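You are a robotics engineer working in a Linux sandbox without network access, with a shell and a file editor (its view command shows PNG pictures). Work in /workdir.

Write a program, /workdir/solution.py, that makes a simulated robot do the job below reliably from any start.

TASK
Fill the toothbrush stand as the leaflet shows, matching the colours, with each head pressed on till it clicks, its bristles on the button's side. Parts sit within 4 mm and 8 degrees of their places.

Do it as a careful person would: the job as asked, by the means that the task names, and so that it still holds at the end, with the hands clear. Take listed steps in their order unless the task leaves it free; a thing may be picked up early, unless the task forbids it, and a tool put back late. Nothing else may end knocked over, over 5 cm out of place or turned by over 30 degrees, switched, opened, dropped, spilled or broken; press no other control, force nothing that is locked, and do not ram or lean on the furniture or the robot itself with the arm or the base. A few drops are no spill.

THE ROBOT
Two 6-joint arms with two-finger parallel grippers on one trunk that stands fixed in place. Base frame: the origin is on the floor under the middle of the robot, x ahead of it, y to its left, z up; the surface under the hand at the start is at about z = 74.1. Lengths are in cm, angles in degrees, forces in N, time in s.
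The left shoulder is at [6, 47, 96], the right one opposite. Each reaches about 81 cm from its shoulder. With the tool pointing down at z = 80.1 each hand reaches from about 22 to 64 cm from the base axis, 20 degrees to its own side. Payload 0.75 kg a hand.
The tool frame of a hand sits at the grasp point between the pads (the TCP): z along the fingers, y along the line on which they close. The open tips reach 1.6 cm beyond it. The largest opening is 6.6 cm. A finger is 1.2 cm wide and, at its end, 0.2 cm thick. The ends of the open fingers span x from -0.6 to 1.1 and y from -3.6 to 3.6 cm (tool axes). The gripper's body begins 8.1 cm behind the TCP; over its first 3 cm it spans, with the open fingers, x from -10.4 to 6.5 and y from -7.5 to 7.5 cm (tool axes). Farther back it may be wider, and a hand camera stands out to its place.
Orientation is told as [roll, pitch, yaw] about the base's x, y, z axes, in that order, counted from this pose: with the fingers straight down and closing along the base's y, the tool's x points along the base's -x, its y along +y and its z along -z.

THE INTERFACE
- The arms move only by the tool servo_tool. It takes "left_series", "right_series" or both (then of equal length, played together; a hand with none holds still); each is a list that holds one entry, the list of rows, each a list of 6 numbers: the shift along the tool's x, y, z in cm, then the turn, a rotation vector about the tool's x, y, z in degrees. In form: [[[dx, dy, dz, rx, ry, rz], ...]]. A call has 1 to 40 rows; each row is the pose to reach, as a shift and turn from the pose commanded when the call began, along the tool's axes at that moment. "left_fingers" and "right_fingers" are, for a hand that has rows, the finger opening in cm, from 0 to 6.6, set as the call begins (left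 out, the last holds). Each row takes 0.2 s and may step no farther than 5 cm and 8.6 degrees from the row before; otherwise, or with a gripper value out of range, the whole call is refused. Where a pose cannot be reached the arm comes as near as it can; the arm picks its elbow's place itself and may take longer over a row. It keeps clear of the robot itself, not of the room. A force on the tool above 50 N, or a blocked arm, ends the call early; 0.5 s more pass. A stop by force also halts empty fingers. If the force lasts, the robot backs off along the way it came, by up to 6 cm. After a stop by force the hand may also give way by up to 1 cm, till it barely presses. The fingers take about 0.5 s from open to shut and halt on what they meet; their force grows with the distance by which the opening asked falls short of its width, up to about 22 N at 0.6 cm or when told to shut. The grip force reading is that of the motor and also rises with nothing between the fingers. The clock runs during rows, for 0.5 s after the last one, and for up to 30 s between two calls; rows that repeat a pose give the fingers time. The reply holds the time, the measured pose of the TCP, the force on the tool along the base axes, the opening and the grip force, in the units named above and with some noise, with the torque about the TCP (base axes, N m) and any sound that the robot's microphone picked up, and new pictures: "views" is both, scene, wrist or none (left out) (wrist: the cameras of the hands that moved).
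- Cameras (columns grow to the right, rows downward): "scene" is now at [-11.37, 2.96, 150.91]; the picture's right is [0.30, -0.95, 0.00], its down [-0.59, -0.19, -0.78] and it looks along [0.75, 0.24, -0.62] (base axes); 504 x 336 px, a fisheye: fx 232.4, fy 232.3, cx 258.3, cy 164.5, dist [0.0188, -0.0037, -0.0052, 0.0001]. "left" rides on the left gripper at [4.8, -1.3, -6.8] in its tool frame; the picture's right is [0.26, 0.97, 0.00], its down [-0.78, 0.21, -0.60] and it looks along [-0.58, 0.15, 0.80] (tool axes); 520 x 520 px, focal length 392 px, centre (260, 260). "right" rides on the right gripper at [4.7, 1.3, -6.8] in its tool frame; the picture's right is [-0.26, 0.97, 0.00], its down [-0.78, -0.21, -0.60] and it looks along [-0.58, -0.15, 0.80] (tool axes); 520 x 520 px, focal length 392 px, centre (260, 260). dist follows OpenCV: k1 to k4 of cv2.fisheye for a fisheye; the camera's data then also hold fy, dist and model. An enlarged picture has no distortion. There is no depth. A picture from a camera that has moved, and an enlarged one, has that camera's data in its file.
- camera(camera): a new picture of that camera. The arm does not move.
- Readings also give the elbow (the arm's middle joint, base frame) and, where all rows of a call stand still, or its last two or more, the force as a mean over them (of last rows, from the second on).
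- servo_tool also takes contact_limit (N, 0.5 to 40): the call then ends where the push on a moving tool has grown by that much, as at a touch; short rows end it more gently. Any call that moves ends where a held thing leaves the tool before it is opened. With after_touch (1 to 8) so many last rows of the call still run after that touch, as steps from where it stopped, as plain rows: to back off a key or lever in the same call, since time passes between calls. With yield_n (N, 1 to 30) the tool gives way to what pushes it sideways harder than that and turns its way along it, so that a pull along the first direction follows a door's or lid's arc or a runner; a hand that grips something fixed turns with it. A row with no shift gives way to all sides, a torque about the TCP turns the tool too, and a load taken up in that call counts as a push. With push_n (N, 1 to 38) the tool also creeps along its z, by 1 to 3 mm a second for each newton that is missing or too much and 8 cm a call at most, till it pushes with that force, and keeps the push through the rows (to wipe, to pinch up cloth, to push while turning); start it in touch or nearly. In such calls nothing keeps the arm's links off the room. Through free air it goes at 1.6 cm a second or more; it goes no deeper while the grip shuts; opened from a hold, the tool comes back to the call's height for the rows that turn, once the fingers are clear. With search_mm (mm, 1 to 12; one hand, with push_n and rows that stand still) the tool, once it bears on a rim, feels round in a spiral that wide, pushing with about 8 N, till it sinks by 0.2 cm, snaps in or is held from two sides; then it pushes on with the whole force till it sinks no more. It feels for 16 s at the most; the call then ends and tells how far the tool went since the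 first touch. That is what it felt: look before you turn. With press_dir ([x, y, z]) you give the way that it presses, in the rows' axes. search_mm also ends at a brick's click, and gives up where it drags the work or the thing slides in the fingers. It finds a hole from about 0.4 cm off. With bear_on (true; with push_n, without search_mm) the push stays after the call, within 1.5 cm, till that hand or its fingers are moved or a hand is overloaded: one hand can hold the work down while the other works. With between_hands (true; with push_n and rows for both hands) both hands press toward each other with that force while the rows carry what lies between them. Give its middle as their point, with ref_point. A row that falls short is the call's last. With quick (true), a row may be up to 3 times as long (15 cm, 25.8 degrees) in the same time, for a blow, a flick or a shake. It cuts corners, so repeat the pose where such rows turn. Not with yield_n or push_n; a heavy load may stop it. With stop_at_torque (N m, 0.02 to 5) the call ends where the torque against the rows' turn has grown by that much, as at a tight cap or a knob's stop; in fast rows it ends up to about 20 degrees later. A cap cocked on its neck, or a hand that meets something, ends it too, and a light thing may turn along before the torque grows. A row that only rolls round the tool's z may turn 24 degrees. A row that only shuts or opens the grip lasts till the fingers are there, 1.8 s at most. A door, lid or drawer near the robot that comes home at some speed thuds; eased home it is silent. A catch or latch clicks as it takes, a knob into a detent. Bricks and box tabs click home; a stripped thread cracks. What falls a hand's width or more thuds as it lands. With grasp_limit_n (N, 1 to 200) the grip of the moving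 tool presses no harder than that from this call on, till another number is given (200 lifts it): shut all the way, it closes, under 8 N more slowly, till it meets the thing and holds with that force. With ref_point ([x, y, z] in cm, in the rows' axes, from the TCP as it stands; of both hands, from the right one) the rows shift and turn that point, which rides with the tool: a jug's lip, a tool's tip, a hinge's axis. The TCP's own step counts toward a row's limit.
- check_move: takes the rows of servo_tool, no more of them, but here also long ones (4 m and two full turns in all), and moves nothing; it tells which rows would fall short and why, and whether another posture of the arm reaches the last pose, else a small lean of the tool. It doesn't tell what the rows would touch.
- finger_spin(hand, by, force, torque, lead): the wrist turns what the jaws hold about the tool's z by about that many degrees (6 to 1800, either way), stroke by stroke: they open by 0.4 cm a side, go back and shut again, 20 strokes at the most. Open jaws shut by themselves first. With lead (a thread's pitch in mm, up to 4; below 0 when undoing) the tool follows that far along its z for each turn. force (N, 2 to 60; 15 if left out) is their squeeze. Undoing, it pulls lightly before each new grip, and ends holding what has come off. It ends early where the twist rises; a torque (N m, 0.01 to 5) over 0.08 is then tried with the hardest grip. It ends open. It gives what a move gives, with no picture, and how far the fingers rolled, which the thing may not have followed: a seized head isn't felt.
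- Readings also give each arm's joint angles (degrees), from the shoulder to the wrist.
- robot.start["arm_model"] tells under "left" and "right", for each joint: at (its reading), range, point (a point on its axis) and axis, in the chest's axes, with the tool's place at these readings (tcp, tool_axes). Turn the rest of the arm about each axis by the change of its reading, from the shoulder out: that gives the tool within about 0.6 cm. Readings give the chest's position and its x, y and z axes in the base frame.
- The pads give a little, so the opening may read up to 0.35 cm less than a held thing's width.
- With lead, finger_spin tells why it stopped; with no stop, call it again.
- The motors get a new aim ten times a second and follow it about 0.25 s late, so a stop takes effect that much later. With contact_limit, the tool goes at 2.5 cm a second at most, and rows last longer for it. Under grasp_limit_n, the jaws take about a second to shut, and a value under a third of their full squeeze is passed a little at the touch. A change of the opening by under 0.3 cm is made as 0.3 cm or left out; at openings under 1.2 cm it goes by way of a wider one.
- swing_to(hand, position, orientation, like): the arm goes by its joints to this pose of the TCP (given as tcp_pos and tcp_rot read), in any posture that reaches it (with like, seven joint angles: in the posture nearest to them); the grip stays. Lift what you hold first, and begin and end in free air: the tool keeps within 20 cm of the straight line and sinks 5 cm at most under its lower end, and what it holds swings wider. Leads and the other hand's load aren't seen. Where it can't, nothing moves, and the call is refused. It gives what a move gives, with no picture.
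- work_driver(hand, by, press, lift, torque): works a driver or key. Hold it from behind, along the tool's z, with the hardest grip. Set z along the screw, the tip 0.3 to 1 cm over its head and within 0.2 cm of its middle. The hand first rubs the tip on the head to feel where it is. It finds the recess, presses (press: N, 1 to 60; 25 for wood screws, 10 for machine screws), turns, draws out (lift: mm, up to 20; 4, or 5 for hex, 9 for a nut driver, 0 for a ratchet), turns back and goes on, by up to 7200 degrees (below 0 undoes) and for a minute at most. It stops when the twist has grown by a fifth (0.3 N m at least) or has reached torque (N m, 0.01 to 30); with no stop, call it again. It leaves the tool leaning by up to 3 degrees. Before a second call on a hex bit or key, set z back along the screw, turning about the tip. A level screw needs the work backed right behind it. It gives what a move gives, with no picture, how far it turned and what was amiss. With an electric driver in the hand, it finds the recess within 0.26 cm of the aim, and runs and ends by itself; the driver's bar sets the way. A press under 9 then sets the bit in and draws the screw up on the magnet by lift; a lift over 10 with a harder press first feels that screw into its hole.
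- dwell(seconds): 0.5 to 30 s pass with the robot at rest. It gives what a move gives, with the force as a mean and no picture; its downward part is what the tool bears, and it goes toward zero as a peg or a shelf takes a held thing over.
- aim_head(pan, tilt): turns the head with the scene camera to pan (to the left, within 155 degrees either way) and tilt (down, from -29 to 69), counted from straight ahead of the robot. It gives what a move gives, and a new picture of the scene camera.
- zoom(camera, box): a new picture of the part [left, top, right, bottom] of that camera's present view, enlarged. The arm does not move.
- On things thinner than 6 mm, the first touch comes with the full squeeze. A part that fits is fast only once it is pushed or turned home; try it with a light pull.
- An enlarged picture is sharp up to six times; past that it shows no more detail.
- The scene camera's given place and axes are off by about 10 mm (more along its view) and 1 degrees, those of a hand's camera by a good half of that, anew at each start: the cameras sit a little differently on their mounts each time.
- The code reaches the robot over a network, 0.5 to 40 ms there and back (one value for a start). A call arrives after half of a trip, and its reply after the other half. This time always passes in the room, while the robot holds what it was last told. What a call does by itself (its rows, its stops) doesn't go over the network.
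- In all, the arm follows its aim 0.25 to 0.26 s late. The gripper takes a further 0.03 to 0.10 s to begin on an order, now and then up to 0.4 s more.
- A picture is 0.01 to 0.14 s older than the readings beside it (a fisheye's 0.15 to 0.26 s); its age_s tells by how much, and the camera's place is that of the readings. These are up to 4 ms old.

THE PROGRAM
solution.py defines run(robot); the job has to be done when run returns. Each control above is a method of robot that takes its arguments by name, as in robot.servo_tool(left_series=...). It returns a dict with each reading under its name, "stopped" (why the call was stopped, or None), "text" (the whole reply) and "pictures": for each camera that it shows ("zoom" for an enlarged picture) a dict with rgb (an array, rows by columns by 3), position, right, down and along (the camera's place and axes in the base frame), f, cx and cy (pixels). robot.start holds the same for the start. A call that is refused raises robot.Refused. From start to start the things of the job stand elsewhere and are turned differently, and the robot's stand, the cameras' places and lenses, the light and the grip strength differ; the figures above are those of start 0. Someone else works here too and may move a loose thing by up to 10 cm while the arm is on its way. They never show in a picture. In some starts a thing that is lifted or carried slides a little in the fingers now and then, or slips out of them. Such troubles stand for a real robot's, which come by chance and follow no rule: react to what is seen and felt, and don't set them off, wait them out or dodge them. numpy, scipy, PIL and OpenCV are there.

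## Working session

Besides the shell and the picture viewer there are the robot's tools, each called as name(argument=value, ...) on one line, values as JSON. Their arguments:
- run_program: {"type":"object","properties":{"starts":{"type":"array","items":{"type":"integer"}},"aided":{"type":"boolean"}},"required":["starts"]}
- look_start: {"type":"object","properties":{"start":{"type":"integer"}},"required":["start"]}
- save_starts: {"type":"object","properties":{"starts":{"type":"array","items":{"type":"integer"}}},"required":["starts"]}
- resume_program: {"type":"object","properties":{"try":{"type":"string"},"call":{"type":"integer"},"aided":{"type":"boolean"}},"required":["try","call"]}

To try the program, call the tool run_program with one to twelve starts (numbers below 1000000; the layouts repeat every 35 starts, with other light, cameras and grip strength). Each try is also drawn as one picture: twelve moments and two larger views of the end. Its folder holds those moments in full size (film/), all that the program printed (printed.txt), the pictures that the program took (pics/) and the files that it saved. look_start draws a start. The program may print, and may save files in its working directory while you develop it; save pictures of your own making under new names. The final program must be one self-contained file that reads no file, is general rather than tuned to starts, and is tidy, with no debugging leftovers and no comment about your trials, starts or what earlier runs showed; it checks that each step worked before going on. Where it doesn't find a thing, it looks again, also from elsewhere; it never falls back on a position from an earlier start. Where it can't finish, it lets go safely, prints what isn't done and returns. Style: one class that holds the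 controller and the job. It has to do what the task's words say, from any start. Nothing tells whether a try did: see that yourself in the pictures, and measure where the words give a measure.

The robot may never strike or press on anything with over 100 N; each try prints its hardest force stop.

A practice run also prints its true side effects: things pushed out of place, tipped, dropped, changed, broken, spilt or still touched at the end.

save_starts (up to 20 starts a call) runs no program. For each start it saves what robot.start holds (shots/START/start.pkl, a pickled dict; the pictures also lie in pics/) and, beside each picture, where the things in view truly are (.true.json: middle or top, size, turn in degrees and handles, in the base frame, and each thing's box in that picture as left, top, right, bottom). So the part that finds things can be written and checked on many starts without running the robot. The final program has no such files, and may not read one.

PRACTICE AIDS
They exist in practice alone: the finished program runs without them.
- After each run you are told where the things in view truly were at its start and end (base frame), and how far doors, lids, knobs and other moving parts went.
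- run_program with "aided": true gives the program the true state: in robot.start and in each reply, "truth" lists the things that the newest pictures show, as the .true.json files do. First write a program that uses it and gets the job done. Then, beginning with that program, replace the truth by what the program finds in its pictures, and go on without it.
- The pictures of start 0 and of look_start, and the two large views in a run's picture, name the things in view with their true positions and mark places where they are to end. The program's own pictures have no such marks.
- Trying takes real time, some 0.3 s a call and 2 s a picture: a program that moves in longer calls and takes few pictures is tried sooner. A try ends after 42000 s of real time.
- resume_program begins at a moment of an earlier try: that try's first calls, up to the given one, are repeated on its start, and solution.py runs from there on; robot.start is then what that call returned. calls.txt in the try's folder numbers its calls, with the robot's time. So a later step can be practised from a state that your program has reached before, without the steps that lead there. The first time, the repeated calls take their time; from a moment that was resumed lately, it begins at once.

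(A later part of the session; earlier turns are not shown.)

View /tmp/a.png

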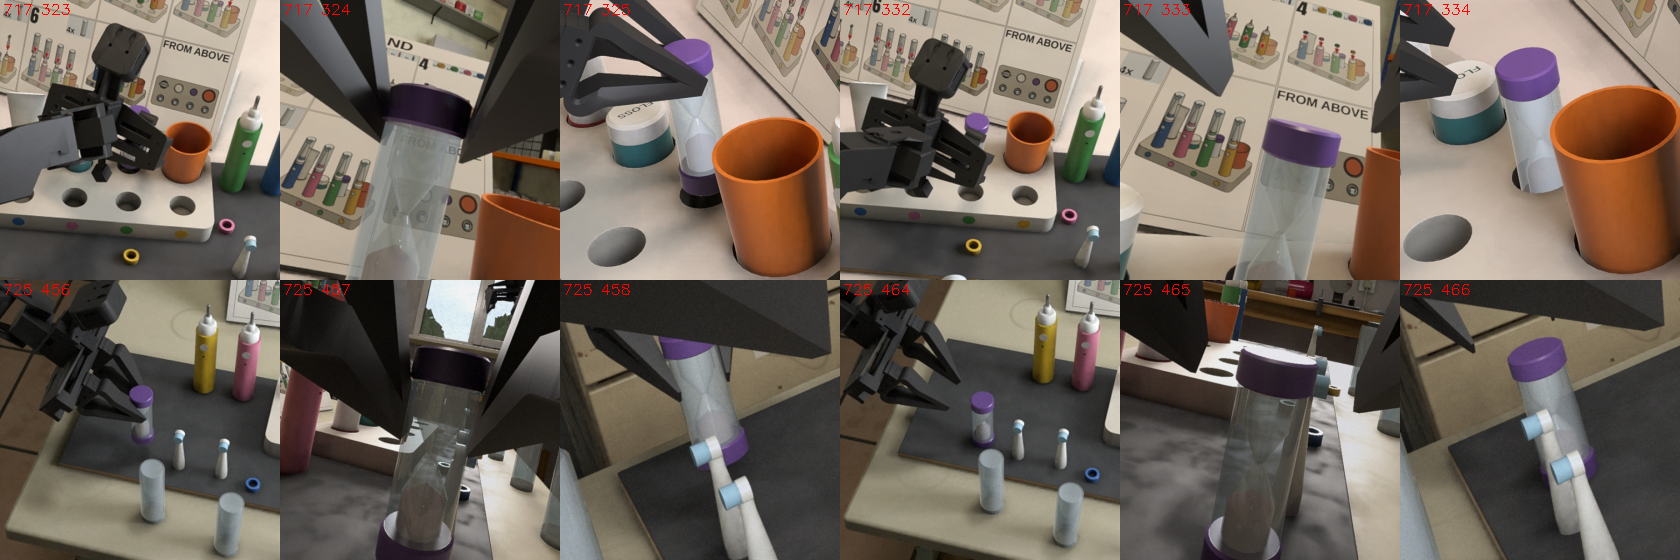

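run_program(starts=[736,738,740,743,746,749,751,754,757,761,764,767])

```text
start 736: the program ran to its end; ended at 1737 s after 1131 calls; force stops 0; side effects: none; picture: runs/051_start736/film.png
truly, at the start (base frame, cm): blue toothbrush handle middle [48.7, -34.5, 81.5], turned -97.0 degrees; blue marker ring middle [37.5, -20.9, 74.3], turned -29.0 degrees; brush head cover middle [60.1, 9.7, 77.9], turned 122.0 degrees; pink toothbrush handle middle [53.1, 3.4, 81.5], turned -97.0 degrees; pink marker ring middle [35.4, -4.6, 74.3], turned 125.0 degrees; brush head cover middle [27.7, -33.7, 77.9], turned 36.0 degrees; green toothbrush handle middle [49.3, -29.3, 81.5], turned -97.0 degrees; green marker ring middle [38.4, 0.6, 74.3], turned 74.0 degrees; brush head cover middle [31.7, 16.1, 77.9], turned 32.0 degrees; yellow toothbrush handle middle [53.7, 8.5, 81.5], turned -97.0 degrees; yellow marker ring middle [34.1, -11.0, 74.3], turned 95.0 degrees; brush head cover middle [24.9, -27.4, 74.4], turned 86.0 degrees; mint toothpaste tube middle [41.5, 23.3, 80.4], turned 115.0 degrees; dental floss dispenser middle [27.9, -14.8, 75.5], turned 113.0 degrees; sand timer middle [30.0, -1.2, 77.1], turned 7.0 degrees; tooth mug middle [45.5, -41.6, 77.7], turned 9.0 degrees
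truly, at the end (base frame, cm): blue toothbrush handle middle [45.9, -2.4, 82.0], turned -95.0 degrees; blue marker ring middle [45.9, -2.4, 87.1], turned 54.0 degrees; brush head cover middle [45.8, -2.4, 90.2], turned 105.0 degrees; pink toothbrush handle middle [45.1, -9.0, 82.0], turned -97.0 degrees; pink marker ring middle [45.1, -9.0, 87.1], turned 135.0 degrees; brush head cover middle [44.4, -15.4, 90.2], turned 70.0 degrees; green toothbrush handle middle [44.3, -15.4, 82.0], turned -97.0 degrees; green marker ring middle [44.4, -15.4, 87.1], turned 82.0 degrees; brush head cover middle [45.1, -9.0, 90.2], turned -43.0 degrees; yellow toothbrush handle middle [43.5, -21.9, 82.0], turned -97.0 degrees; yellow marker ring middle [43.6, -21.9, 87.1], turned 70.0 degrees; brush head cover middle [43.5, -21.9, 90.2], turned 12.0 degrees; mint toothpaste tube middle [51.8, -3.0, 80.9], turned -96.0 degrees; dental floss dispenser middle [51.1, -9.7, 76.8], turned 105.0 degrees; sand timer middle [50.3, -16.2, 78.5], turned -17.0 degrees; tooth mug middle [49.5, -22.7, 78.2], turned -86.0 degrees
The stand is filled.

start 738: the program ran to its end; ended at 1819 s after 1201 calls; force stops 0; side effects: none; picture: runs/051_start738/film.png
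truly, at the start (base frame, cm): blue toothbrush handle middle [56.1, -31.0, 81.9], turned -79.0 degrees; blue marker ring middle [35.8, -4.3, 75.1], turned 36.0 degrees; brush head cover middle [29.0, -12.2, 78.5], turned 69.0 degrees; pink toothbrush handle middle [48.7, 7.7, 81.9], turned -79.0 degrees; pink marker ring middle [38.5, 8.9, 75.1], turned -3.0 degrees; brush head cover middle [35.4, -41.5, 78.5], turned 169.0 degrees; green toothbrush handle middle [55.1, -25.8, 81.9], turned -79.0 degrees; green marker ring middle [35.4, 0.6, 75.1], turned -136.0 degrees; brush head cover middle [30.7, 22.3, 79.3], turned 74.0 degrees; yellow toothbrush handle middle [47.7, 12.9, 81.9], turned -79.0 degrees; yellow marker ring middle [38.7, -24.3, 75.1], turned 160.0 degrees; brush head cover middle [54.8, -44.7, 79.3], turned -44.0 degrees; mint toothpaste tube middle [62.8, 21.9, 80.0], turned -112.0 degrees; dental floss dispenser middle [51.7, -38.6, 77.0], turned -166.0 degrees; sand timer middle [26.2, 11.1, 77.7], turned -174.0 degrees; tooth mug middle [47.7, -46.7, 78.3], turned 78.0 degrees
truly, at the end (base frame, cm): blue toothbrush handle middle [44.1, -1.0, 82.4], turned -78.0 degrees; blue marker ring middle [44.2, -1.0, 87.3], turned 20.0 degrees; brush head cover middle [46.4, -13.3, 90.1], turned 92.0 degrees; pink toothbrush handle middle [45.3, -7.1, 82.4], turned -79.0 degrees; pink marker ring middle [45.3, -7.0, 87.3], turned 43.0 degrees; brush head cover middle [44.1, -0.9, 90.1], turned -135.0 degrees; green toothbrush handle middle [46.5, -13.2, 82.4], turned -78.0 degrees; green marker ring middle [46.5, -13.2, 87.3], turned -152.0 degrees; brush head cover middle [47.6, -19.3, 90.1], turned 17.0 degrees; yellow toothbrush handle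 middle [47.7, -19.4, 82.4], turned -79.0 degrees; yellow marker ring middle [47.6, -19.4, 87.3], turned -127.0 degrees; brush head cover middle [45.4, -7.1, 90.1], turned -34.0 degrees; mint toothpaste tube middle [49.8, 0.0, 81.4], turned -79.0 degrees; dental floss dispenser middle [51.0, -6.1, 77.5], turned -112.0 degrees; sand timer middle [52.1, -12.3, 79.1], turned 157.0 degrees; tooth mug middle [53.2, -18.3, 78.8], turned 29.0 degrees
Trying again: the tube has slid in the fingers.
The stand is filled.

start 740: the program ran to its end; ended at 1988 s after 1298 calls; force stops 0; side effects: none; picture: runs/051_start740/film.png
truly, at the start (base frame, cm): blue toothbrush handle middle [46.3, -31.4, 82.1], turned -99.0 degrees; blue marker ring middle [34.0, -2.2, 74.9], turned 174.0 degrees; brush head cover middle [29.4, 15.3, 75.1], turned 79.0 degrees; pink toothbrush handle middle [52.7, 7.8, 82.1], turned -99.0 degrees; pink marker ring middle [37.8, -7.2, 74.9], turned 105.0 degrees; brush head cover middle [28.9, -33.9, 79.4], turned -1.0 degrees; green toothbrush handle middle [47.2, -26.0, 82.1], turned -99.0 degrees; green marker ring middle [37.8, -2.3, 74.9], turned -162.0 degrees; brush head cover middle [55.9, 24.8, 79.4], turned 102.0 degrees; yellow toothbrush handle middle [53.5, 13.1, 82.1], turned -99.0 degrees; yellow marker ring middle [33.4, -18.8, 74.9], turned 50.0 degrees; brush head cover middle [55.4, -18.5, 78.6], turned 174.0 degrees; mint toothpaste tube middle [67.5, 14.1, 80.3], turned -55.0 degrees; dental floss dispenser middle [27.2, -8.2, 76.1], turned -162.0 degrees; sand timer middle [68.2, 20.7, 77.8], turned 2.0 degrees; tooth mug middle [42.5, -38.2, 78.3], turned -54.0 degrees
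truly, at the end (base frame, cm): blue toothbrush handle middle [45.1, 1.8, 82.7], turned -98.0 degrees; blue marker ring middle [45.1, 1.7, 87.9], turned -177.0 degrees; brush head cover middle [41.9, -17.9, 91.0], turned 65.0 degrees; pink toothbrush handle middle [44.1, -4.7, 82.7], turned -99.0 degrees; pink marker ring middle [44.1, -4.7, 87.9], turned 146.0 degrees; brush head cover middle [42.9, -11.2, 91.0], turned 13.0 degrees; green toothbrush handle middle [42.9, -11.3, 82.7], turned -101.0 degrees; green marker ring middle [42.9, -11.3, 87.9], turned 162.0 degrees; brush head cover middle [45.1, 1.8, 91.0], turned 70.0 degrees; yellow toothbrush handle middle [41.9, -17.8, 82.7], turned -101.0 degrees; yellow marker ring middle [42.0, -17.9, 87.9], turned 126.0 degrees; brush head cover middle [44.1, -4.7, 91.0], turned -124.0 degrees; mint toothpaste tube middle [51.0, 0.8, 81.6], turned 81.0 degrees; dental floss dispenser middle [50.1, -5.7, 77.5], turned -173.0 degrees; sand timer middle [48.9, -12.4, 79.1], turned 3.0 degrees; tooth mug middle [47.9, -19.0, 78.9], turned -114.0 degrees
Trying again: the cover has slid in the fingers.
Trying again: no place within reach for the cover.
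Trying again: no place within reach for the cover.
The stand is filled.

start 743: the program ran to its end; ended at 1844 s after 1220 calls; force stops 0; side effects: none; picture: runs/051_start743/film.png
truly, at the start (base frame, cm): blue toothbrush handle middle [50.9, -21.3, 82.7], turned -87.0 degrees; blue marker ring middle [33.5, 0.5, 75.2], turned -178.0 degrees; brush head cover middle [39.4, 28.1, 79.9], turned -146.0 degrees; pink toothbrush handle middle [49.2, 19.0, 82.7], turned -87.0 degrees; pink marker ring middle [42.2, -19.5, 75.2], turned 112.0 degrees; brush head cover middle [28.3, 3.8, 79.0], turned -24.0 degrees; green toothbrush handle middle [50.7, -15.9, 82.7], turned -87.0 degrees; green marker ring middle [35.7, 11.0, 75.2], turned -87.0 degrees; brush head cover middle [27.8, 22.3, 79.0], turned -46.0 degrees; yellow toothbrush handle middle [48.9, 24.5, 82.7], turned -87.0 degrees; yellow marker ring middle [37.8, -12.2, 75.2], turned -115.0 degrees; brush head cover middle [37.1, -33.5, 79.9], turned 121.0 degrees; mint toothpaste tube middle [49.8, 37.7, 81.6], turned -29.0 degrees; dental floss dispenser middle [50.4, -33.3, 77.3], turned 180.0 degrees; sand timer middle [56.1, 21.5, 78.2], turned -134.0 degrees; tooth mug middle [66.5, -24.8, 77.9], turned 116.0 degrees
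truly, at the end (base frame, cm): blue toothbrush handle middle [42.9, 11.6, 83.2], turned -89.0 degrees; blue marker ring middle [42.9, 11.6, 88.7], turned 151.0 degrees; brush head cover middle [43.9, -9.1, 91.9], turned -22.0 degrees; pink toothbrush handle middle [43.3, 4.7, 83.2], turned -88.0 degrees; pink marker ring middle [43.2, 4.8, 88.7], turned 39.0 degrees; brush head cover middle [43.3, 4.7, 91.9], turned 39.0 degrees; green toothbrush handle middle [43.5, -2.1, 83.2], turned -87.0 degrees; green marker ring middle [43.5, -2.2, 88.7], turned -99.0 degrees; brush head cover middle [43.0, 11.6, 91.9], turned -57.0 degrees; yellow toothbrush handle middle [43.9, -9.1, 83.2], turned -88.0 degrees; yellow marker ring middle [43.8, -9.2, 88.7], turned -96.0 degrees; brush head cover middle [43.6, -2.0, 91.9], turned 143.0 degrees; mint toothpaste tube middle [49.2, 12.0, 82.2], turned 92.0 degrees; dental floss dispenser middle [49.5, 5.0, 77.8], turned -178.0 degrees; sand timer middle [49.8, -1.9, 79.6], turned -70.0 degrees; tooth mug middle [50.2, -8.7, 79.3], turned 67.0 degrees
The stand is filled.

start 746: the program ran to its end; ended at 1891 s after 1247 calls; force stops 0; side effects: none; picture: runs/051_start746/film.png
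truly, at the start (base frame, cm): blue toothbrush handle middle [57.6, -11.5, 80.9], turned -76.0 degrees; blue marker ring middle [40.1, 24.4, 74.4], turned -44.0 degrees; brush head cover middle [33.4, 39.7, 78.5], turned -133.0 degrees; pink toothbrush handle middle [47.7, 26.8, 80.9], turned -76.0 degrees; pink marker ring middle [42.0, -5.7, 74.4], turned 114.0 degrees; brush head cover middle [67.1, -13.3, 74.4], turned 103.0 degrees; green toothbrush handle middle [56.2, -6.3, 80.9], turned -76.0 degrees; green marker ring middle [51.2, -11.0, 74.4], turned -112.0 degrees; brush head cover middle [28.9, 9.9, 77.6], turned 131.0 degrees; yellow toothbrush handle middle [46.4, 31.9, 80.9], turned -76.0 degrees; yellow marker ring middle [48.6, -8.2, 74.4], turned 19.0 degrees; brush head cover middle [30.8, -1.2, 77.6], turned -65.0 degrees; mint toothpaste tube middle [23.6, 33.0, 79.1], turned -94.0 degrees; dental floss dispenser middle [43.7, -24.5, 76.2], turned -126.0 degrees; sand timer middle [44.0, 35.9, 77.7], turned -9.0 degrees; tooth mug middle [54.2, -26.0, 77.5], turned -121.0 degrees
truly, at the end (base frame, cm): blue toothbrush handle middle [43.9, 17.3, 81.3], turned -75.0 degrees; blue marker ring middle [43.9, 17.3, 86.0], turned 7.0 degrees; brush head cover middle [45.4, 11.6, 88.8], turned -171.0 degrees; pink toothbrush handle middle [45.4, 11.5, 81.3], turned -75.0 degrees; brush head cover middle [48.4, 0.1, 88.8], turned 148.0 degrees; green toothbrush handle middle [46.9, 5.8, 81.3], turned -74.0 degrees; green marker ring middle [46.9, 5.8, 86.0], turned -156.0 degrees; brush head cover middle [43.8, 17.3, 88.8], turned 148.0 degrees; yellow toothbrush handle middle [48.3, 0.1, 81.3], turned -75.0 degrees; yellow marker ring middle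 [48.3, 0.1, 86.0], turned -39.0 degrees; brush head cover middle [46.8, 5.9, 88.8], turned -75.0 degrees; mint toothpaste tube middle [49.1, 18.7, 80.4], turned 103.0 degrees; dental floss dispenser middle [50.6, 12.9, 76.7], turned 67.0 degrees; sand timer middle [52.0, 7.1, 78.2], turned -8.0 degrees; tooth mug middle [53.6, 1.5, 78.0], turned -149.0 degrees; new brush head middle [43.8, 17.3, 89.6], turned -75.0 degrees
The stand is filled.

start 749: the program ran to its end; ended at 1846 s after 1231 calls; force stops 0; side effects: none; picture: runs/051_start749/film.png
truly, at the start (base frame, cm): blue toothbrush handle middle [54.0, -15.6, 81.6], turned -87.0 degrees; blue marker ring middle [41.3, 21.8, 74.4], turned -125.0 degrees; brush head cover middle [35.4, 32.3, 78.9], turned 38.0 degrees; pink toothbrush handle middle [51.7, 22.4, 81.6], turned -87.0 degrees; pink marker ring middle [48.7, -13.8, 74.4], turned -108.0 degrees; brush head cover middle [42.2, -20.6, 78.9], turned 128.0 degrees; green toothbrush handle middle [53.7, -10.4, 81.6], turned -87.0 degrees; green marker ring middle [38.8, 7.3, 74.4], turned 148.0 degrees; brush head cover middle [40.7, 31.9, 78.9], turned -119.0 degrees; yellow toothbrush handle middle [51.4, 27.6, 81.6], turned -87.0 degrees; yellow marker ring middle [40.4, 12.7, 74.4], turned 6.0 degrees; brush head cover middle [29.9, 0.5, 78.1], turned -100.0 degrees; mint toothpaste tube middle [60.1, 30.0, 79.8], turned -121.0 degrees; dental floss dispenser middle [42.4, -28.5, 76.4], turned -138.0 degrees; sand timer middle [29.4, 9.1, 77.3], turned -77.0 degrees; tooth mug middle [52.0, -29.6, 77.8], turned -74.0 degrees
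truly, at the end (base frame, cm): blue toothbrush handle middle [45.7, 15.5, 82.2], turned -85.0 degrees; blue marker ring middle [45.7, 15.5, 87.5], turned -46.0 degrees; brush head cover middle [46.1, 8.8, 90.5], turned -5.0 degrees; pink toothbrush handle middle [46.1, 8.9, 82.2], turned -85.0 degrees; pink marker ring middle [46.1, 8.9, 87.5], turned 150.0 degrees; brush head cover middle [46.6, 2.3, 90.5], turned -176.0 degrees; green toothbrush handle middle [46.5, 2.3, 82.2], turned -86.0 degrees; green marker ring middle [46.5, 2.2, 87.5], turned 152.0 degrees; brush head cover middle [45.7, 15.5, 90.5], turned -135.0 degrees; yellow toothbrush handle middle [46.9, -4.4, 82.2], turned -86.0 degrees; yellow marker ring middle [46.9, -4.4, 87.5], turned -63.0 degrees; brush head cover middle [47.0, -4.3, 90.5], turned -111.0 degrees; mint toothpaste tube middle [51.9, 15.9, 81.1], turned -87.0 degrees; dental floss dispenser middle [52.3, 9.2, 76.9], turned -61.0 degrees; sand timer middle [52.7, 2.5, 78.6], turned -47.0 degrees; tooth mug middle [53.1, -4.0, 78.4], turned -176.0 degrees
The stand is filled.

start 751: the program ran to its end; ended at 1693 s after 1117 calls; force stops 0; side effects: none; picture: runs/051_start751/film.png
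truly, at the start (base frame, cm): blue toothbrush handle middle [47.6, -24.9, 82.6], turned -103.0 degrees; blue marker ring middle [32.6, -8.6, 75.4], turned 69.0 degrees; brush head cover middle [44.3, 28.4, 80.1], turned -19.0 degrees; pink toothbrush handle middle [56.0, 11.9, 82.6], turned -103.0 degrees; pink marker ring middle [36.2, -13.6, 75.9], turned -176.0 degrees; brush head cover middle [57.8, -11.6, 79.2], turned -141.0 degrees; green toothbrush handle middle [48.8, -19.9, 82.6], turned -103.0 degrees; green marker ring middle [49.6, 14.7, 75.9], turned 26.0 degrees; brush head cover middle [52.9, 31.3, 80.1], turned 137.0 degrees; yellow toothbrush handle middle [57.2, 16.9, 82.6], turned -103.0 degrees; yellow marker ring middle [36.6, -1.4, 75.9], turned 117.0 degrees; brush head cover middle [38.6, -25.2, 80.1], turned 64.0 degrees; mint toothpaste tube middle [62.2, 27.5, 81.6], turned 157.0 degrees; dental floss dispenser middle [56.5, -39.5, 76.9], turned 42.0 degrees; sand timer middle [36.3, 29.1, 78.4], turned 163.0 degrees; tooth mug middle [36.7, -39.1, 78.6], turned 50.0 degrees
truly, at the end (base frame, cm): blue toothbrush handle middle [48.4, 6.5, 83.1], turned -104.0 degrees; blue marker ring middle [48.4, 6.5, 87.9], turned 69.0 degrees; brush head cover middle [48.4, 6.5, 90.8], turned -65.0 degrees; pink toothbrush handle middle [47.1, 0.4, 83.1], turned -103.0 degrees; pink marker ring middle [47.1, 0.4, 87.9], turned -156.0 degrees; brush head cover middle [45.7, -5.6, 90.8], turned -95.0 degrees; green toothbrush handle middle [45.6, -5.6, 83.1], turned -102.0 degrees; green marker ring middle [45.6, -5.6, 87.9], turned 92.0 degrees; brush head cover middle [44.3, -11.6, 90.8], turned -136.0 degrees; yellow toothbrush handle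 middle [44.4, -11.6, 83.1], turned -103.0 degrees; yellow marker ring middle [44.3, -11.6, 87.9], turned 118.0 degrees; brush head cover middle [47.1, 0.4, 90.8], turned 51.0 degrees; mint toothpaste tube middle [54.0, 5.1, 82.1], turned -104.0 degrees; dental floss dispenser middle [52.7, -0.8, 78.2], turned 77.0 degrees; sand timer middle [51.3, -6.8, 79.8], turned 33.0 degrees; tooth mug middle [49.8, -12.9, 79.5], turned 7.0 degrees
Trying again: the yellow handle has slid in the fingers.
The stand is filled.

start 754: the program ran to its end; ended at 1748 s after 1165 calls; force stops 0; side effects: none; picture: runs/051_start754/film.png
truly, at the start (base frame, cm): blue toothbrush handle middle [47.7, -28.2, 81.4], turned -87.0 degrees; blue marker ring middle [29.7, 0.6, 74.5], turned 129.0 degrees; brush head cover middle [45.5, 30.0, 78.9], turned -125.0 degrees; pink toothbrush handle middle [45.4, 11.1, 81.4], turned -87.0 degrees; pink marker ring middle [30.4, -13.0, 74.5], turned 89.0 degrees; brush head cover middle [41.3, -41.8, 78.9], turned 173.0 degrees; green toothbrush handle middle [47.4, -22.8, 81.4], turned -87.0 degrees; green marker ring middle [31.7, -7.4, 74.5], turned -135.0 degrees; brush head cover middle [52.8, 19.9, 78.0], turned -157.0 degrees; yellow toothbrush handle middle [45.1, 16.5, 81.4], turned -87.0 degrees; yellow marker ring middle [30.9, -18.6, 74.5], turned -152.0 degrees; brush head cover middle [42.9, -30.3, 78.9], turned -175.0 degrees; mint toothpaste tube middle [35.3, 15.8, 80.4], turned -84.0 degrees; dental floss dispenser middle [32.3, -42.5, 76.5], turned -121.0 degrees; sand timer middle [31.6, 28.1, 78.1], turned 110.0 degrees; tooth mug middle [62.5, -34.3, 76.9], turned -161.0 degrees
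truly, at the end (base frame, cm): blue toothbrush handle middle [39.6, 3.4, 81.9], turned -87.0 degrees; blue marker ring middle [39.5, 3.4, 87.0], turned 146.0 degrees; brush head cover middle [40.7, -15.6, 89.9], turned -162.0 degrees; pink toothbrush handle middle [39.9, -3.0, 81.9], turned -89.0 degrees; pink marker ring middle [39.9, -3.0, 87.0], turned 91.0 degrees; brush head cover middle [40.3, -9.2, 89.9], turned -122.0 degrees; green toothbrush handle middle [40.3, -9.3, 81.9], turned -87.0 degrees; green marker ring middle [40.3, -9.3, 87.0], turned -160.0 degrees; brush head cover middle [39.6, 3.5, 89.9], turned 170.0 degrees; yellow toothbrush handle middle [40.6, -15.6, 81.9], turned -88.0 degrees; yellow marker ring middle [40.6, -15.7, 87.0], turned -92.0 degrees; brush head cover middle [40.0, -2.9, 89.9], turned -123.0 degrees; mint toothpaste tube middle [45.4, 3.7, 80.9], turned -87.0 degrees; dental floss dispenser middle [45.7, -2.6, 77.0], turned -95.0 degrees; sand timer middle [46.1, -9.1, 78.6], turned 174.0 degrees; tooth mug middle [46.4, -15.3, 78.3], turned 105.0 degrees
The stand is filled.

start 757: the program ran to its end; ended at 1861 s after 1199 calls; force stops 0; side effects: none; picture: runs/051_start757/film.png
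truly, at the start (base frame, cm): blue toothbrush handle middle [54.0, -24.3, 82.8], turned -96.0 degrees; blue marker ring middle [40.0, -13.5, 75.4], turned 45.0 degrees; brush head cover middle [43.8, 32.9, 80.1], turned 135.0 degrees; pink toothbrush handle middle [58.2, 15.2, 82.8], turned -96.0 degrees; brush head cover middle [50.4, -38.2, 80.1], turned 31.0 degrees; green toothbrush handle middle [54.5, -18.9, 82.8], turned -96.0 degrees; green marker ring middle [39.1, 10.2, 75.0], turned -96.0 degrees; brush head cover middle [71.4, 26.6, 79.2], turned 75.0 degrees; yellow toothbrush handle middle [58.8, 20.5, 82.8], turned -96.0 degrees; yellow marker ring middle [43.8, 3.6, 75.4], turned 169.0 degrees; brush head cover middle [63.0, -8.1, 79.2], turned -19.0 degrees; mint toothpaste tube middle [56.1, 26.9, 81.8], turned 36.0 degrees; dental floss dispenser middle [67.3, -31.0, 76.6], turned 139.0 degrees; sand timer middle [76.4, 24.4, 78.3], turned -14.0 degrees; tooth mug middle [31.9, -28.1, 78.0], turned -1.0 degrees; new brush head middle [40.5, -17.4, 78.6], turned -96.0 degrees
truly, at the end (base frame, cm): blue toothbrush handle middle [51.1, 8.9, 83.3], turned -96.0 degrees; blue marker ring middle [51.0, 8.9, 88.7], turned 69.0 degrees; brush head cover middle [51.0, 8.9, 91.8], turned 99.0 degrees; pink toothbrush handle middle [50.3, 2.2, 83.3], turned -97.0 degrees; pink marker ring middle [50.4, 2.1, 88.7], turned -13.0 degrees; brush head cover middle [49.7, -4.6, 91.8], turned 40.0 degrees; green toothbrush handle middle [49.6, -4.6, 83.3], turned -98.0 degrees; green marker ring middle [49.6, -4.5, 88.7], turned -86.0 degrees; brush head cover middle [50.3, 2.1, 91.8], turned 83.0 degrees; yellow toothbrush handle middle [48.9, -11.2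, 83.3], turned -96.0 degrees; yellow marker ring middle [48.9, -11.2, 88.7], turned 178.0 degrees; brush head cover middle [49.0, -11.3, 91.8], turned -27.0 degrees; mint toothpaste tube middle [57.2, 8.3, 82.3], turned 84.0 degrees; dental floss dispenser middle [56.4, 1.6, 78.0], turned 156.0 degrees; sand timer middle [55.8, -5.3, 79.7], turned -30.0 degrees; tooth mug middle [55.0, -12.0, 79.5], turned -65.0 degrees
The stand is filled.

start 761: the program ran to its end; ended at 1704 s after 1151 calls; force stops 0; side effects: none; picture: runs/051_start761/film.png
truly, at the start (base frame, cm): blue toothbrush handle middle [45.3, -34.0, 82.2], turned -98.0 degrees; blue marker ring middle [31.3, -15.1, 75.2], turned 151.0 degrees; brush head cover middle [53.7, 24.8, 78.7], turned -156.0 degrees; pink toothbrush handle middle [50.5, 3.2, 82.2], turned -98.0 degrees; pink marker ring middle [39.2, -31.1, 75.2], turned -97.0 degrees; brush head cover middle [51.1, -46.6, 78.7], turned 129.0 degrees; green toothbrush handle middle [46.0, -29.0, 82.2], turned -98.0 degrees; green marker ring middle [33.6, -9.7, 75.2], turned 78.0 degrees; brush head cover middle [42.0, 13.4, 79.6], turned 49.0 degrees; yellow toothbrush handle middle [51.2, 8.2, 82.2], turned -98.0 degrees; yellow marker ring middle [41.4, 5.0, 75.2], turned 132.0 degrees; brush head cover middle [27.1, -5.3, 78.7], turned 146.0 degrees; mint toothpaste tube middle [30.4, 11.1, 80.3], turned -62.0 degrees; dental floss dispenser middle [57.7, -39.9, 76.3], turned -45.0 degrees; sand timer middle [51.4, 19.2, 78.8], turned -157.0 degrees; tooth mug middle [32.9, -48.3, 78.1], turned 112.0 degrees
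truly, at the end (base frame, cm): blue toothbrush handle middle [43.2, -2.5, 82.7], turned -99.0 degrees; blue marker ring middle [43.2, -2.5, 87.8], turned 158.0 degrees; brush head cover middle [43.1, -2.5, 90.8], turned 165.0 degrees; pink toothbrush handle middle [42.3, -8.8, 82.7], turned -98.0 degrees; pink marker ring middle [42.4, -8.7, 87.8], turned -89.0 degrees; brush head cover middle [42.3, -8.8, 90.8], turned -161.0 degrees; green toothbrush handle middle [41.4, -15.2, 82.7], turned -98.0 degrees; green marker ring middle [41.5, -15.2, 87.8], turned -64.0 degrees; brush head cover middle [40.5, -21.6, 90.8], turned 30.0 degrees; yellow toothbrush handle middle [40.6, -21.6, 82.7], turned -98.0 degrees; yellow marker ring middle [40.6, -21.6, 87.8], turned 171.0 degrees; brush head cover middle [41.4, -15.3, 90.8], turned 154.0 degrees; mint toothpaste tube middle [49.1, -3.2, 81.7], turned -97.0 degrees; dental floss dispenser middle [48.2, -9.7, 77.7], turned -8.0 degrees; sand timer middle [47.3, -15.9, 79.3], turned 177.0 degrees; tooth mug middle [46.5, -22.4, 79.0], turned 113.0 degrees
The stand is filled.

start 764: the program ran to its end; ended at 1824 s after 1209 calls; force stops 0; side effects: none; picture: runs/051_start764/film.png
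truly, at the start (base frame, cm): blue toothbrush handle middle [57.5, -23.0, 82.4], turned -82.0 degrees; blue marker ring middle [41.9, -10.7, 74.9], turned -73.0 degrees; brush head cover middle [69.0, 28.3, 78.7], turned -90.0 degrees; pink toothbrush handle middle [52.1, 15.2, 82.4], turned -82.0 degrees; pink marker ring middle [37.1, -3.1, 74.9], turned 66.0 degrees; brush head cover middle [46.2, -31.5, 79.6], turned -155.0 degrees; green toothbrush handle middle [56.8, -17.8, 82.4], turned -82.0 degrees; green marker ring middle [35.1, 9.9, 74.9], turned 27.0 degrees; brush head cover middle [58.1, 23.2, 78.7], turned 96.0 degrees; yellow toothbrush handle middle [51.4, 20.4, 82.4], turned -82.0 degrees; yellow marker ring middle [50.3, -18.7, 74.9], turned 42.0 degrees; brush head cover middle [32.9, -14.5, 78.7], turned -71.0 degrees; mint toothpaste tube middle [60.5, 30.5, 80.4], turned 174.0 degrees; dental floss dispenser middle [35.6, -33.2, 75.4], turned 91.0 degrees; sand timer middle [29.0, 12.4, 77.8], turned -147.0 degrees; tooth mug middle [64.8, -24.1, 77.6], turned -109.0 degrees
truly, at the end (base frame, cm): blue toothbrush handle middle [46.4, 8.0, 82.9], turned -83.0 degrees; blue marker ring middle [46.4, 8.1, 88.4], turned -39.0 degrees; brush head cover middle [49.4, -12.5, 91.6], turned -120.0 degrees; pink toothbrush handle middle [47.4, 1.2, 82.9], turned -82.0 degrees; pink marker ring middle [47.4, 1.2, 88.4], turned 27.0 degrees; brush head cover middle [48.5, -5.8, 91.6], turned -172.0 degrees; green toothbrush handle middle [48.4, -5.7, 82.9], turned -83.0 degrees; green marker ring middle [48.4, -5.7, 88.4], turned 4.0 degrees; brush head cover middle [46.4, 8.1, 91.6], turned 86.0 degrees; yellow toothbrush handle middle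 [49.4, -12.5, 82.9], turned -83.0 degrees; yellow marker ring middle [49.4, -12.6, 88.4], turned -40.0 degrees; brush head cover middle [47.4, 1.3, 91.6], turned -13.0 degrees; mint toothpaste tube middle [52.8, 9.0, 81.8], turned -81.0 degrees; dental floss dispenser middle [53.7, 2.2, 77.5], turned -94.0 degrees; sand timer middle [54.7, -4.8, 79.2], turned 170.0 degrees; tooth mug middle [55.7, -11.6, 79.0], turned -179.0 degrees
The stand is filled.

start 767: the program ran to its end; ended at 2033 s after 1339 calls; force stops 0; side effects: none; picture: runs/051_start767/film.png
truly, at the start (base frame, cm): blue toothbrush handle middle [57.1, -40.2, 82.4], turned -84.0 degrees; blue marker ring middle [34.6, -2.4, 74.7], turned -84.0 degrees; brush head cover middle [51.4, 13.3, 79.7], turned -108.0 degrees; pink toothbrush handle middle [53.4, -2.3, 82.4], turned -84.0 degrees; pink marker ring middle [49.9, -1.7, 75.2], turned -90.0 degrees; brush head cover middle [69.0, -50.2, 75.3], turned -84.0 degrees; green toothbrush handle middle [56.6, -35.1, 82.4], turned -84.0 degrees; green marker ring middle [39.2, -25.0, 75.2], turned 23.0 degrees; brush head cover middle [38.6, 6.8, 79.7], turned 163.0 degrees; yellow toothbrush handle middle [52.8, 2.8, 82.4], turned -84.0 degrees; yellow marker ring middle [42.4, -16.1, 75.2], turned 68.0 degrees; brush head cover middle [61.7, -15.7, 78.9], turned 18.0 degrees; mint toothpaste tube middle [40.1, 14.8, 81.4], turned 167.0 degrees; dental floss dispenser middle [37.7, -44.0, 76.4], turned -130.0 degrees; sand timer middle [59.9, 0.7, 78.0], turned -60.0 degrees; tooth mug middle [36.4, -32.5, 77.8], turned 84.0 degrees
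truly, at the end (base frame, cm): blue toothbrush handle middle [47.7, -9.3, 82.9], turned -84.0 degrees; blue marker ring middle [47.7, -9.4, 88.2], turned 134.0 degrees; brush head cover middle [47.7, -9.4, 91.2], turned 159.0 degrees; pink toothbrush handle middle [48.4, -16.1, 82.9], turned -85.0 degrees; pink marker ring middle [48.4, -16.0, 88.2], turned -25.0 degrees; brush head cover middle [49.6, -29.2, 91.2], turned 59.0 degrees; green toothbrush handle middle [49.0, -22.5, 82.9], turned -86.0 degrees; green marker ring middle [49.0, -22.6, 88.2], turned -13.0 degrees; brush head cover middle [48.3, -16.1, 91.2], turned 116.0 degrees; yellow toothbrush handle middle [49.7, -29.2, 82.9], turned -84.0 degrees; yellow marker ring middle [49.7, -29.2, 88.2], turned 83.0 degrees; brush head cover middle [48.9, -22.6, 91.2], turned -23.0 degrees; mint toothpaste tube middle [53.7, -8.9, 81.9], turned 94.0 degrees; dental floss dispenser middle [54.5, -15.4, 77.7], turned -90.0 degrees; sand timer middle [55.0, -21.9, 79.4], turned -172.0 degrees; tooth mug middle [55.7, -28.6, 79.1], turned 25.0 degrees
The stand is filled.
```

```bash
cd /workdir; python3 tools/endsheet.py 051; cmp solution.py runs/051_start767/solution.py && echo "same as run"; grep -n "^class \|^import\|^from\|open(\|imread\|imwrite\|pickle\|truth\|print(" solution.py; grep -n -i "trial\|start [0-9]\|earlier run\|debug" solution.py; wc -l solution.py
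```

```text
same as run
9:from its foot; the button of a handle and the bristles of a head point along its -x.  The
12:import heapq
13:import itertools
14:from contextlib import suppress
15:from types import SimpleNamespace as Record
17:import cv2
18:import numpy as np
19:from numpy.linalg import inv, norm
20:from scipy.optimize import least_squares
21:from scipy.spatial import ConvexHull
22:from scipy.spatial.transform import Rotation
668:class StandFiller:
1863:            print(f'Trying again: {trouble}.')
1884:                print(f'Trying again: {trouble}.')
1940:        print(f"Not done: {'; '.join(self.faults)}." if self.faults else 'The stand is filled.')
1944 solution.py
```

View /tmp/a.png

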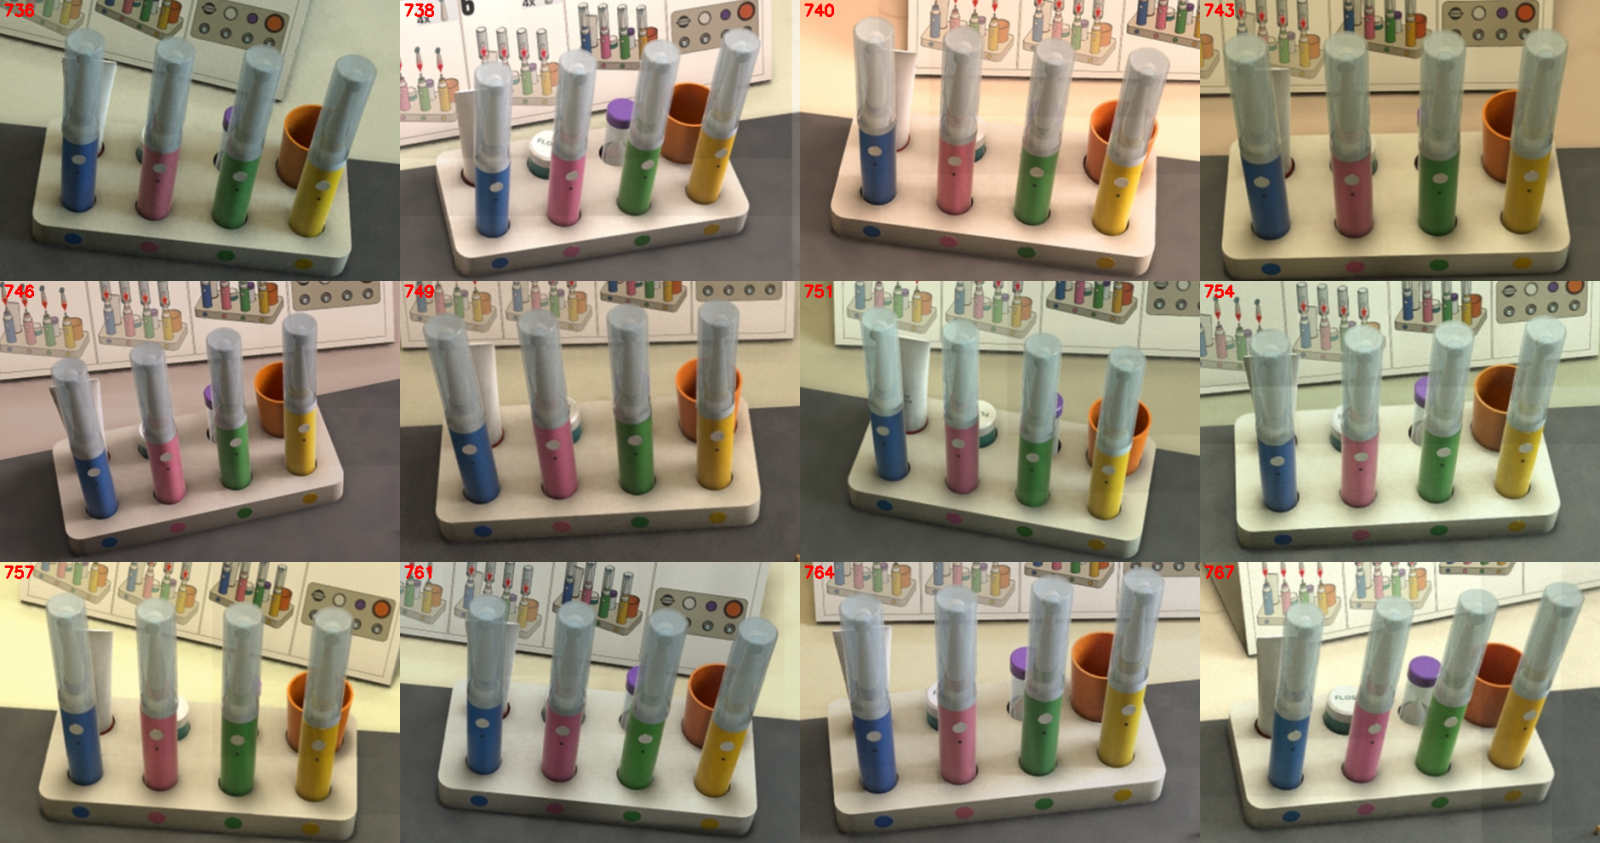

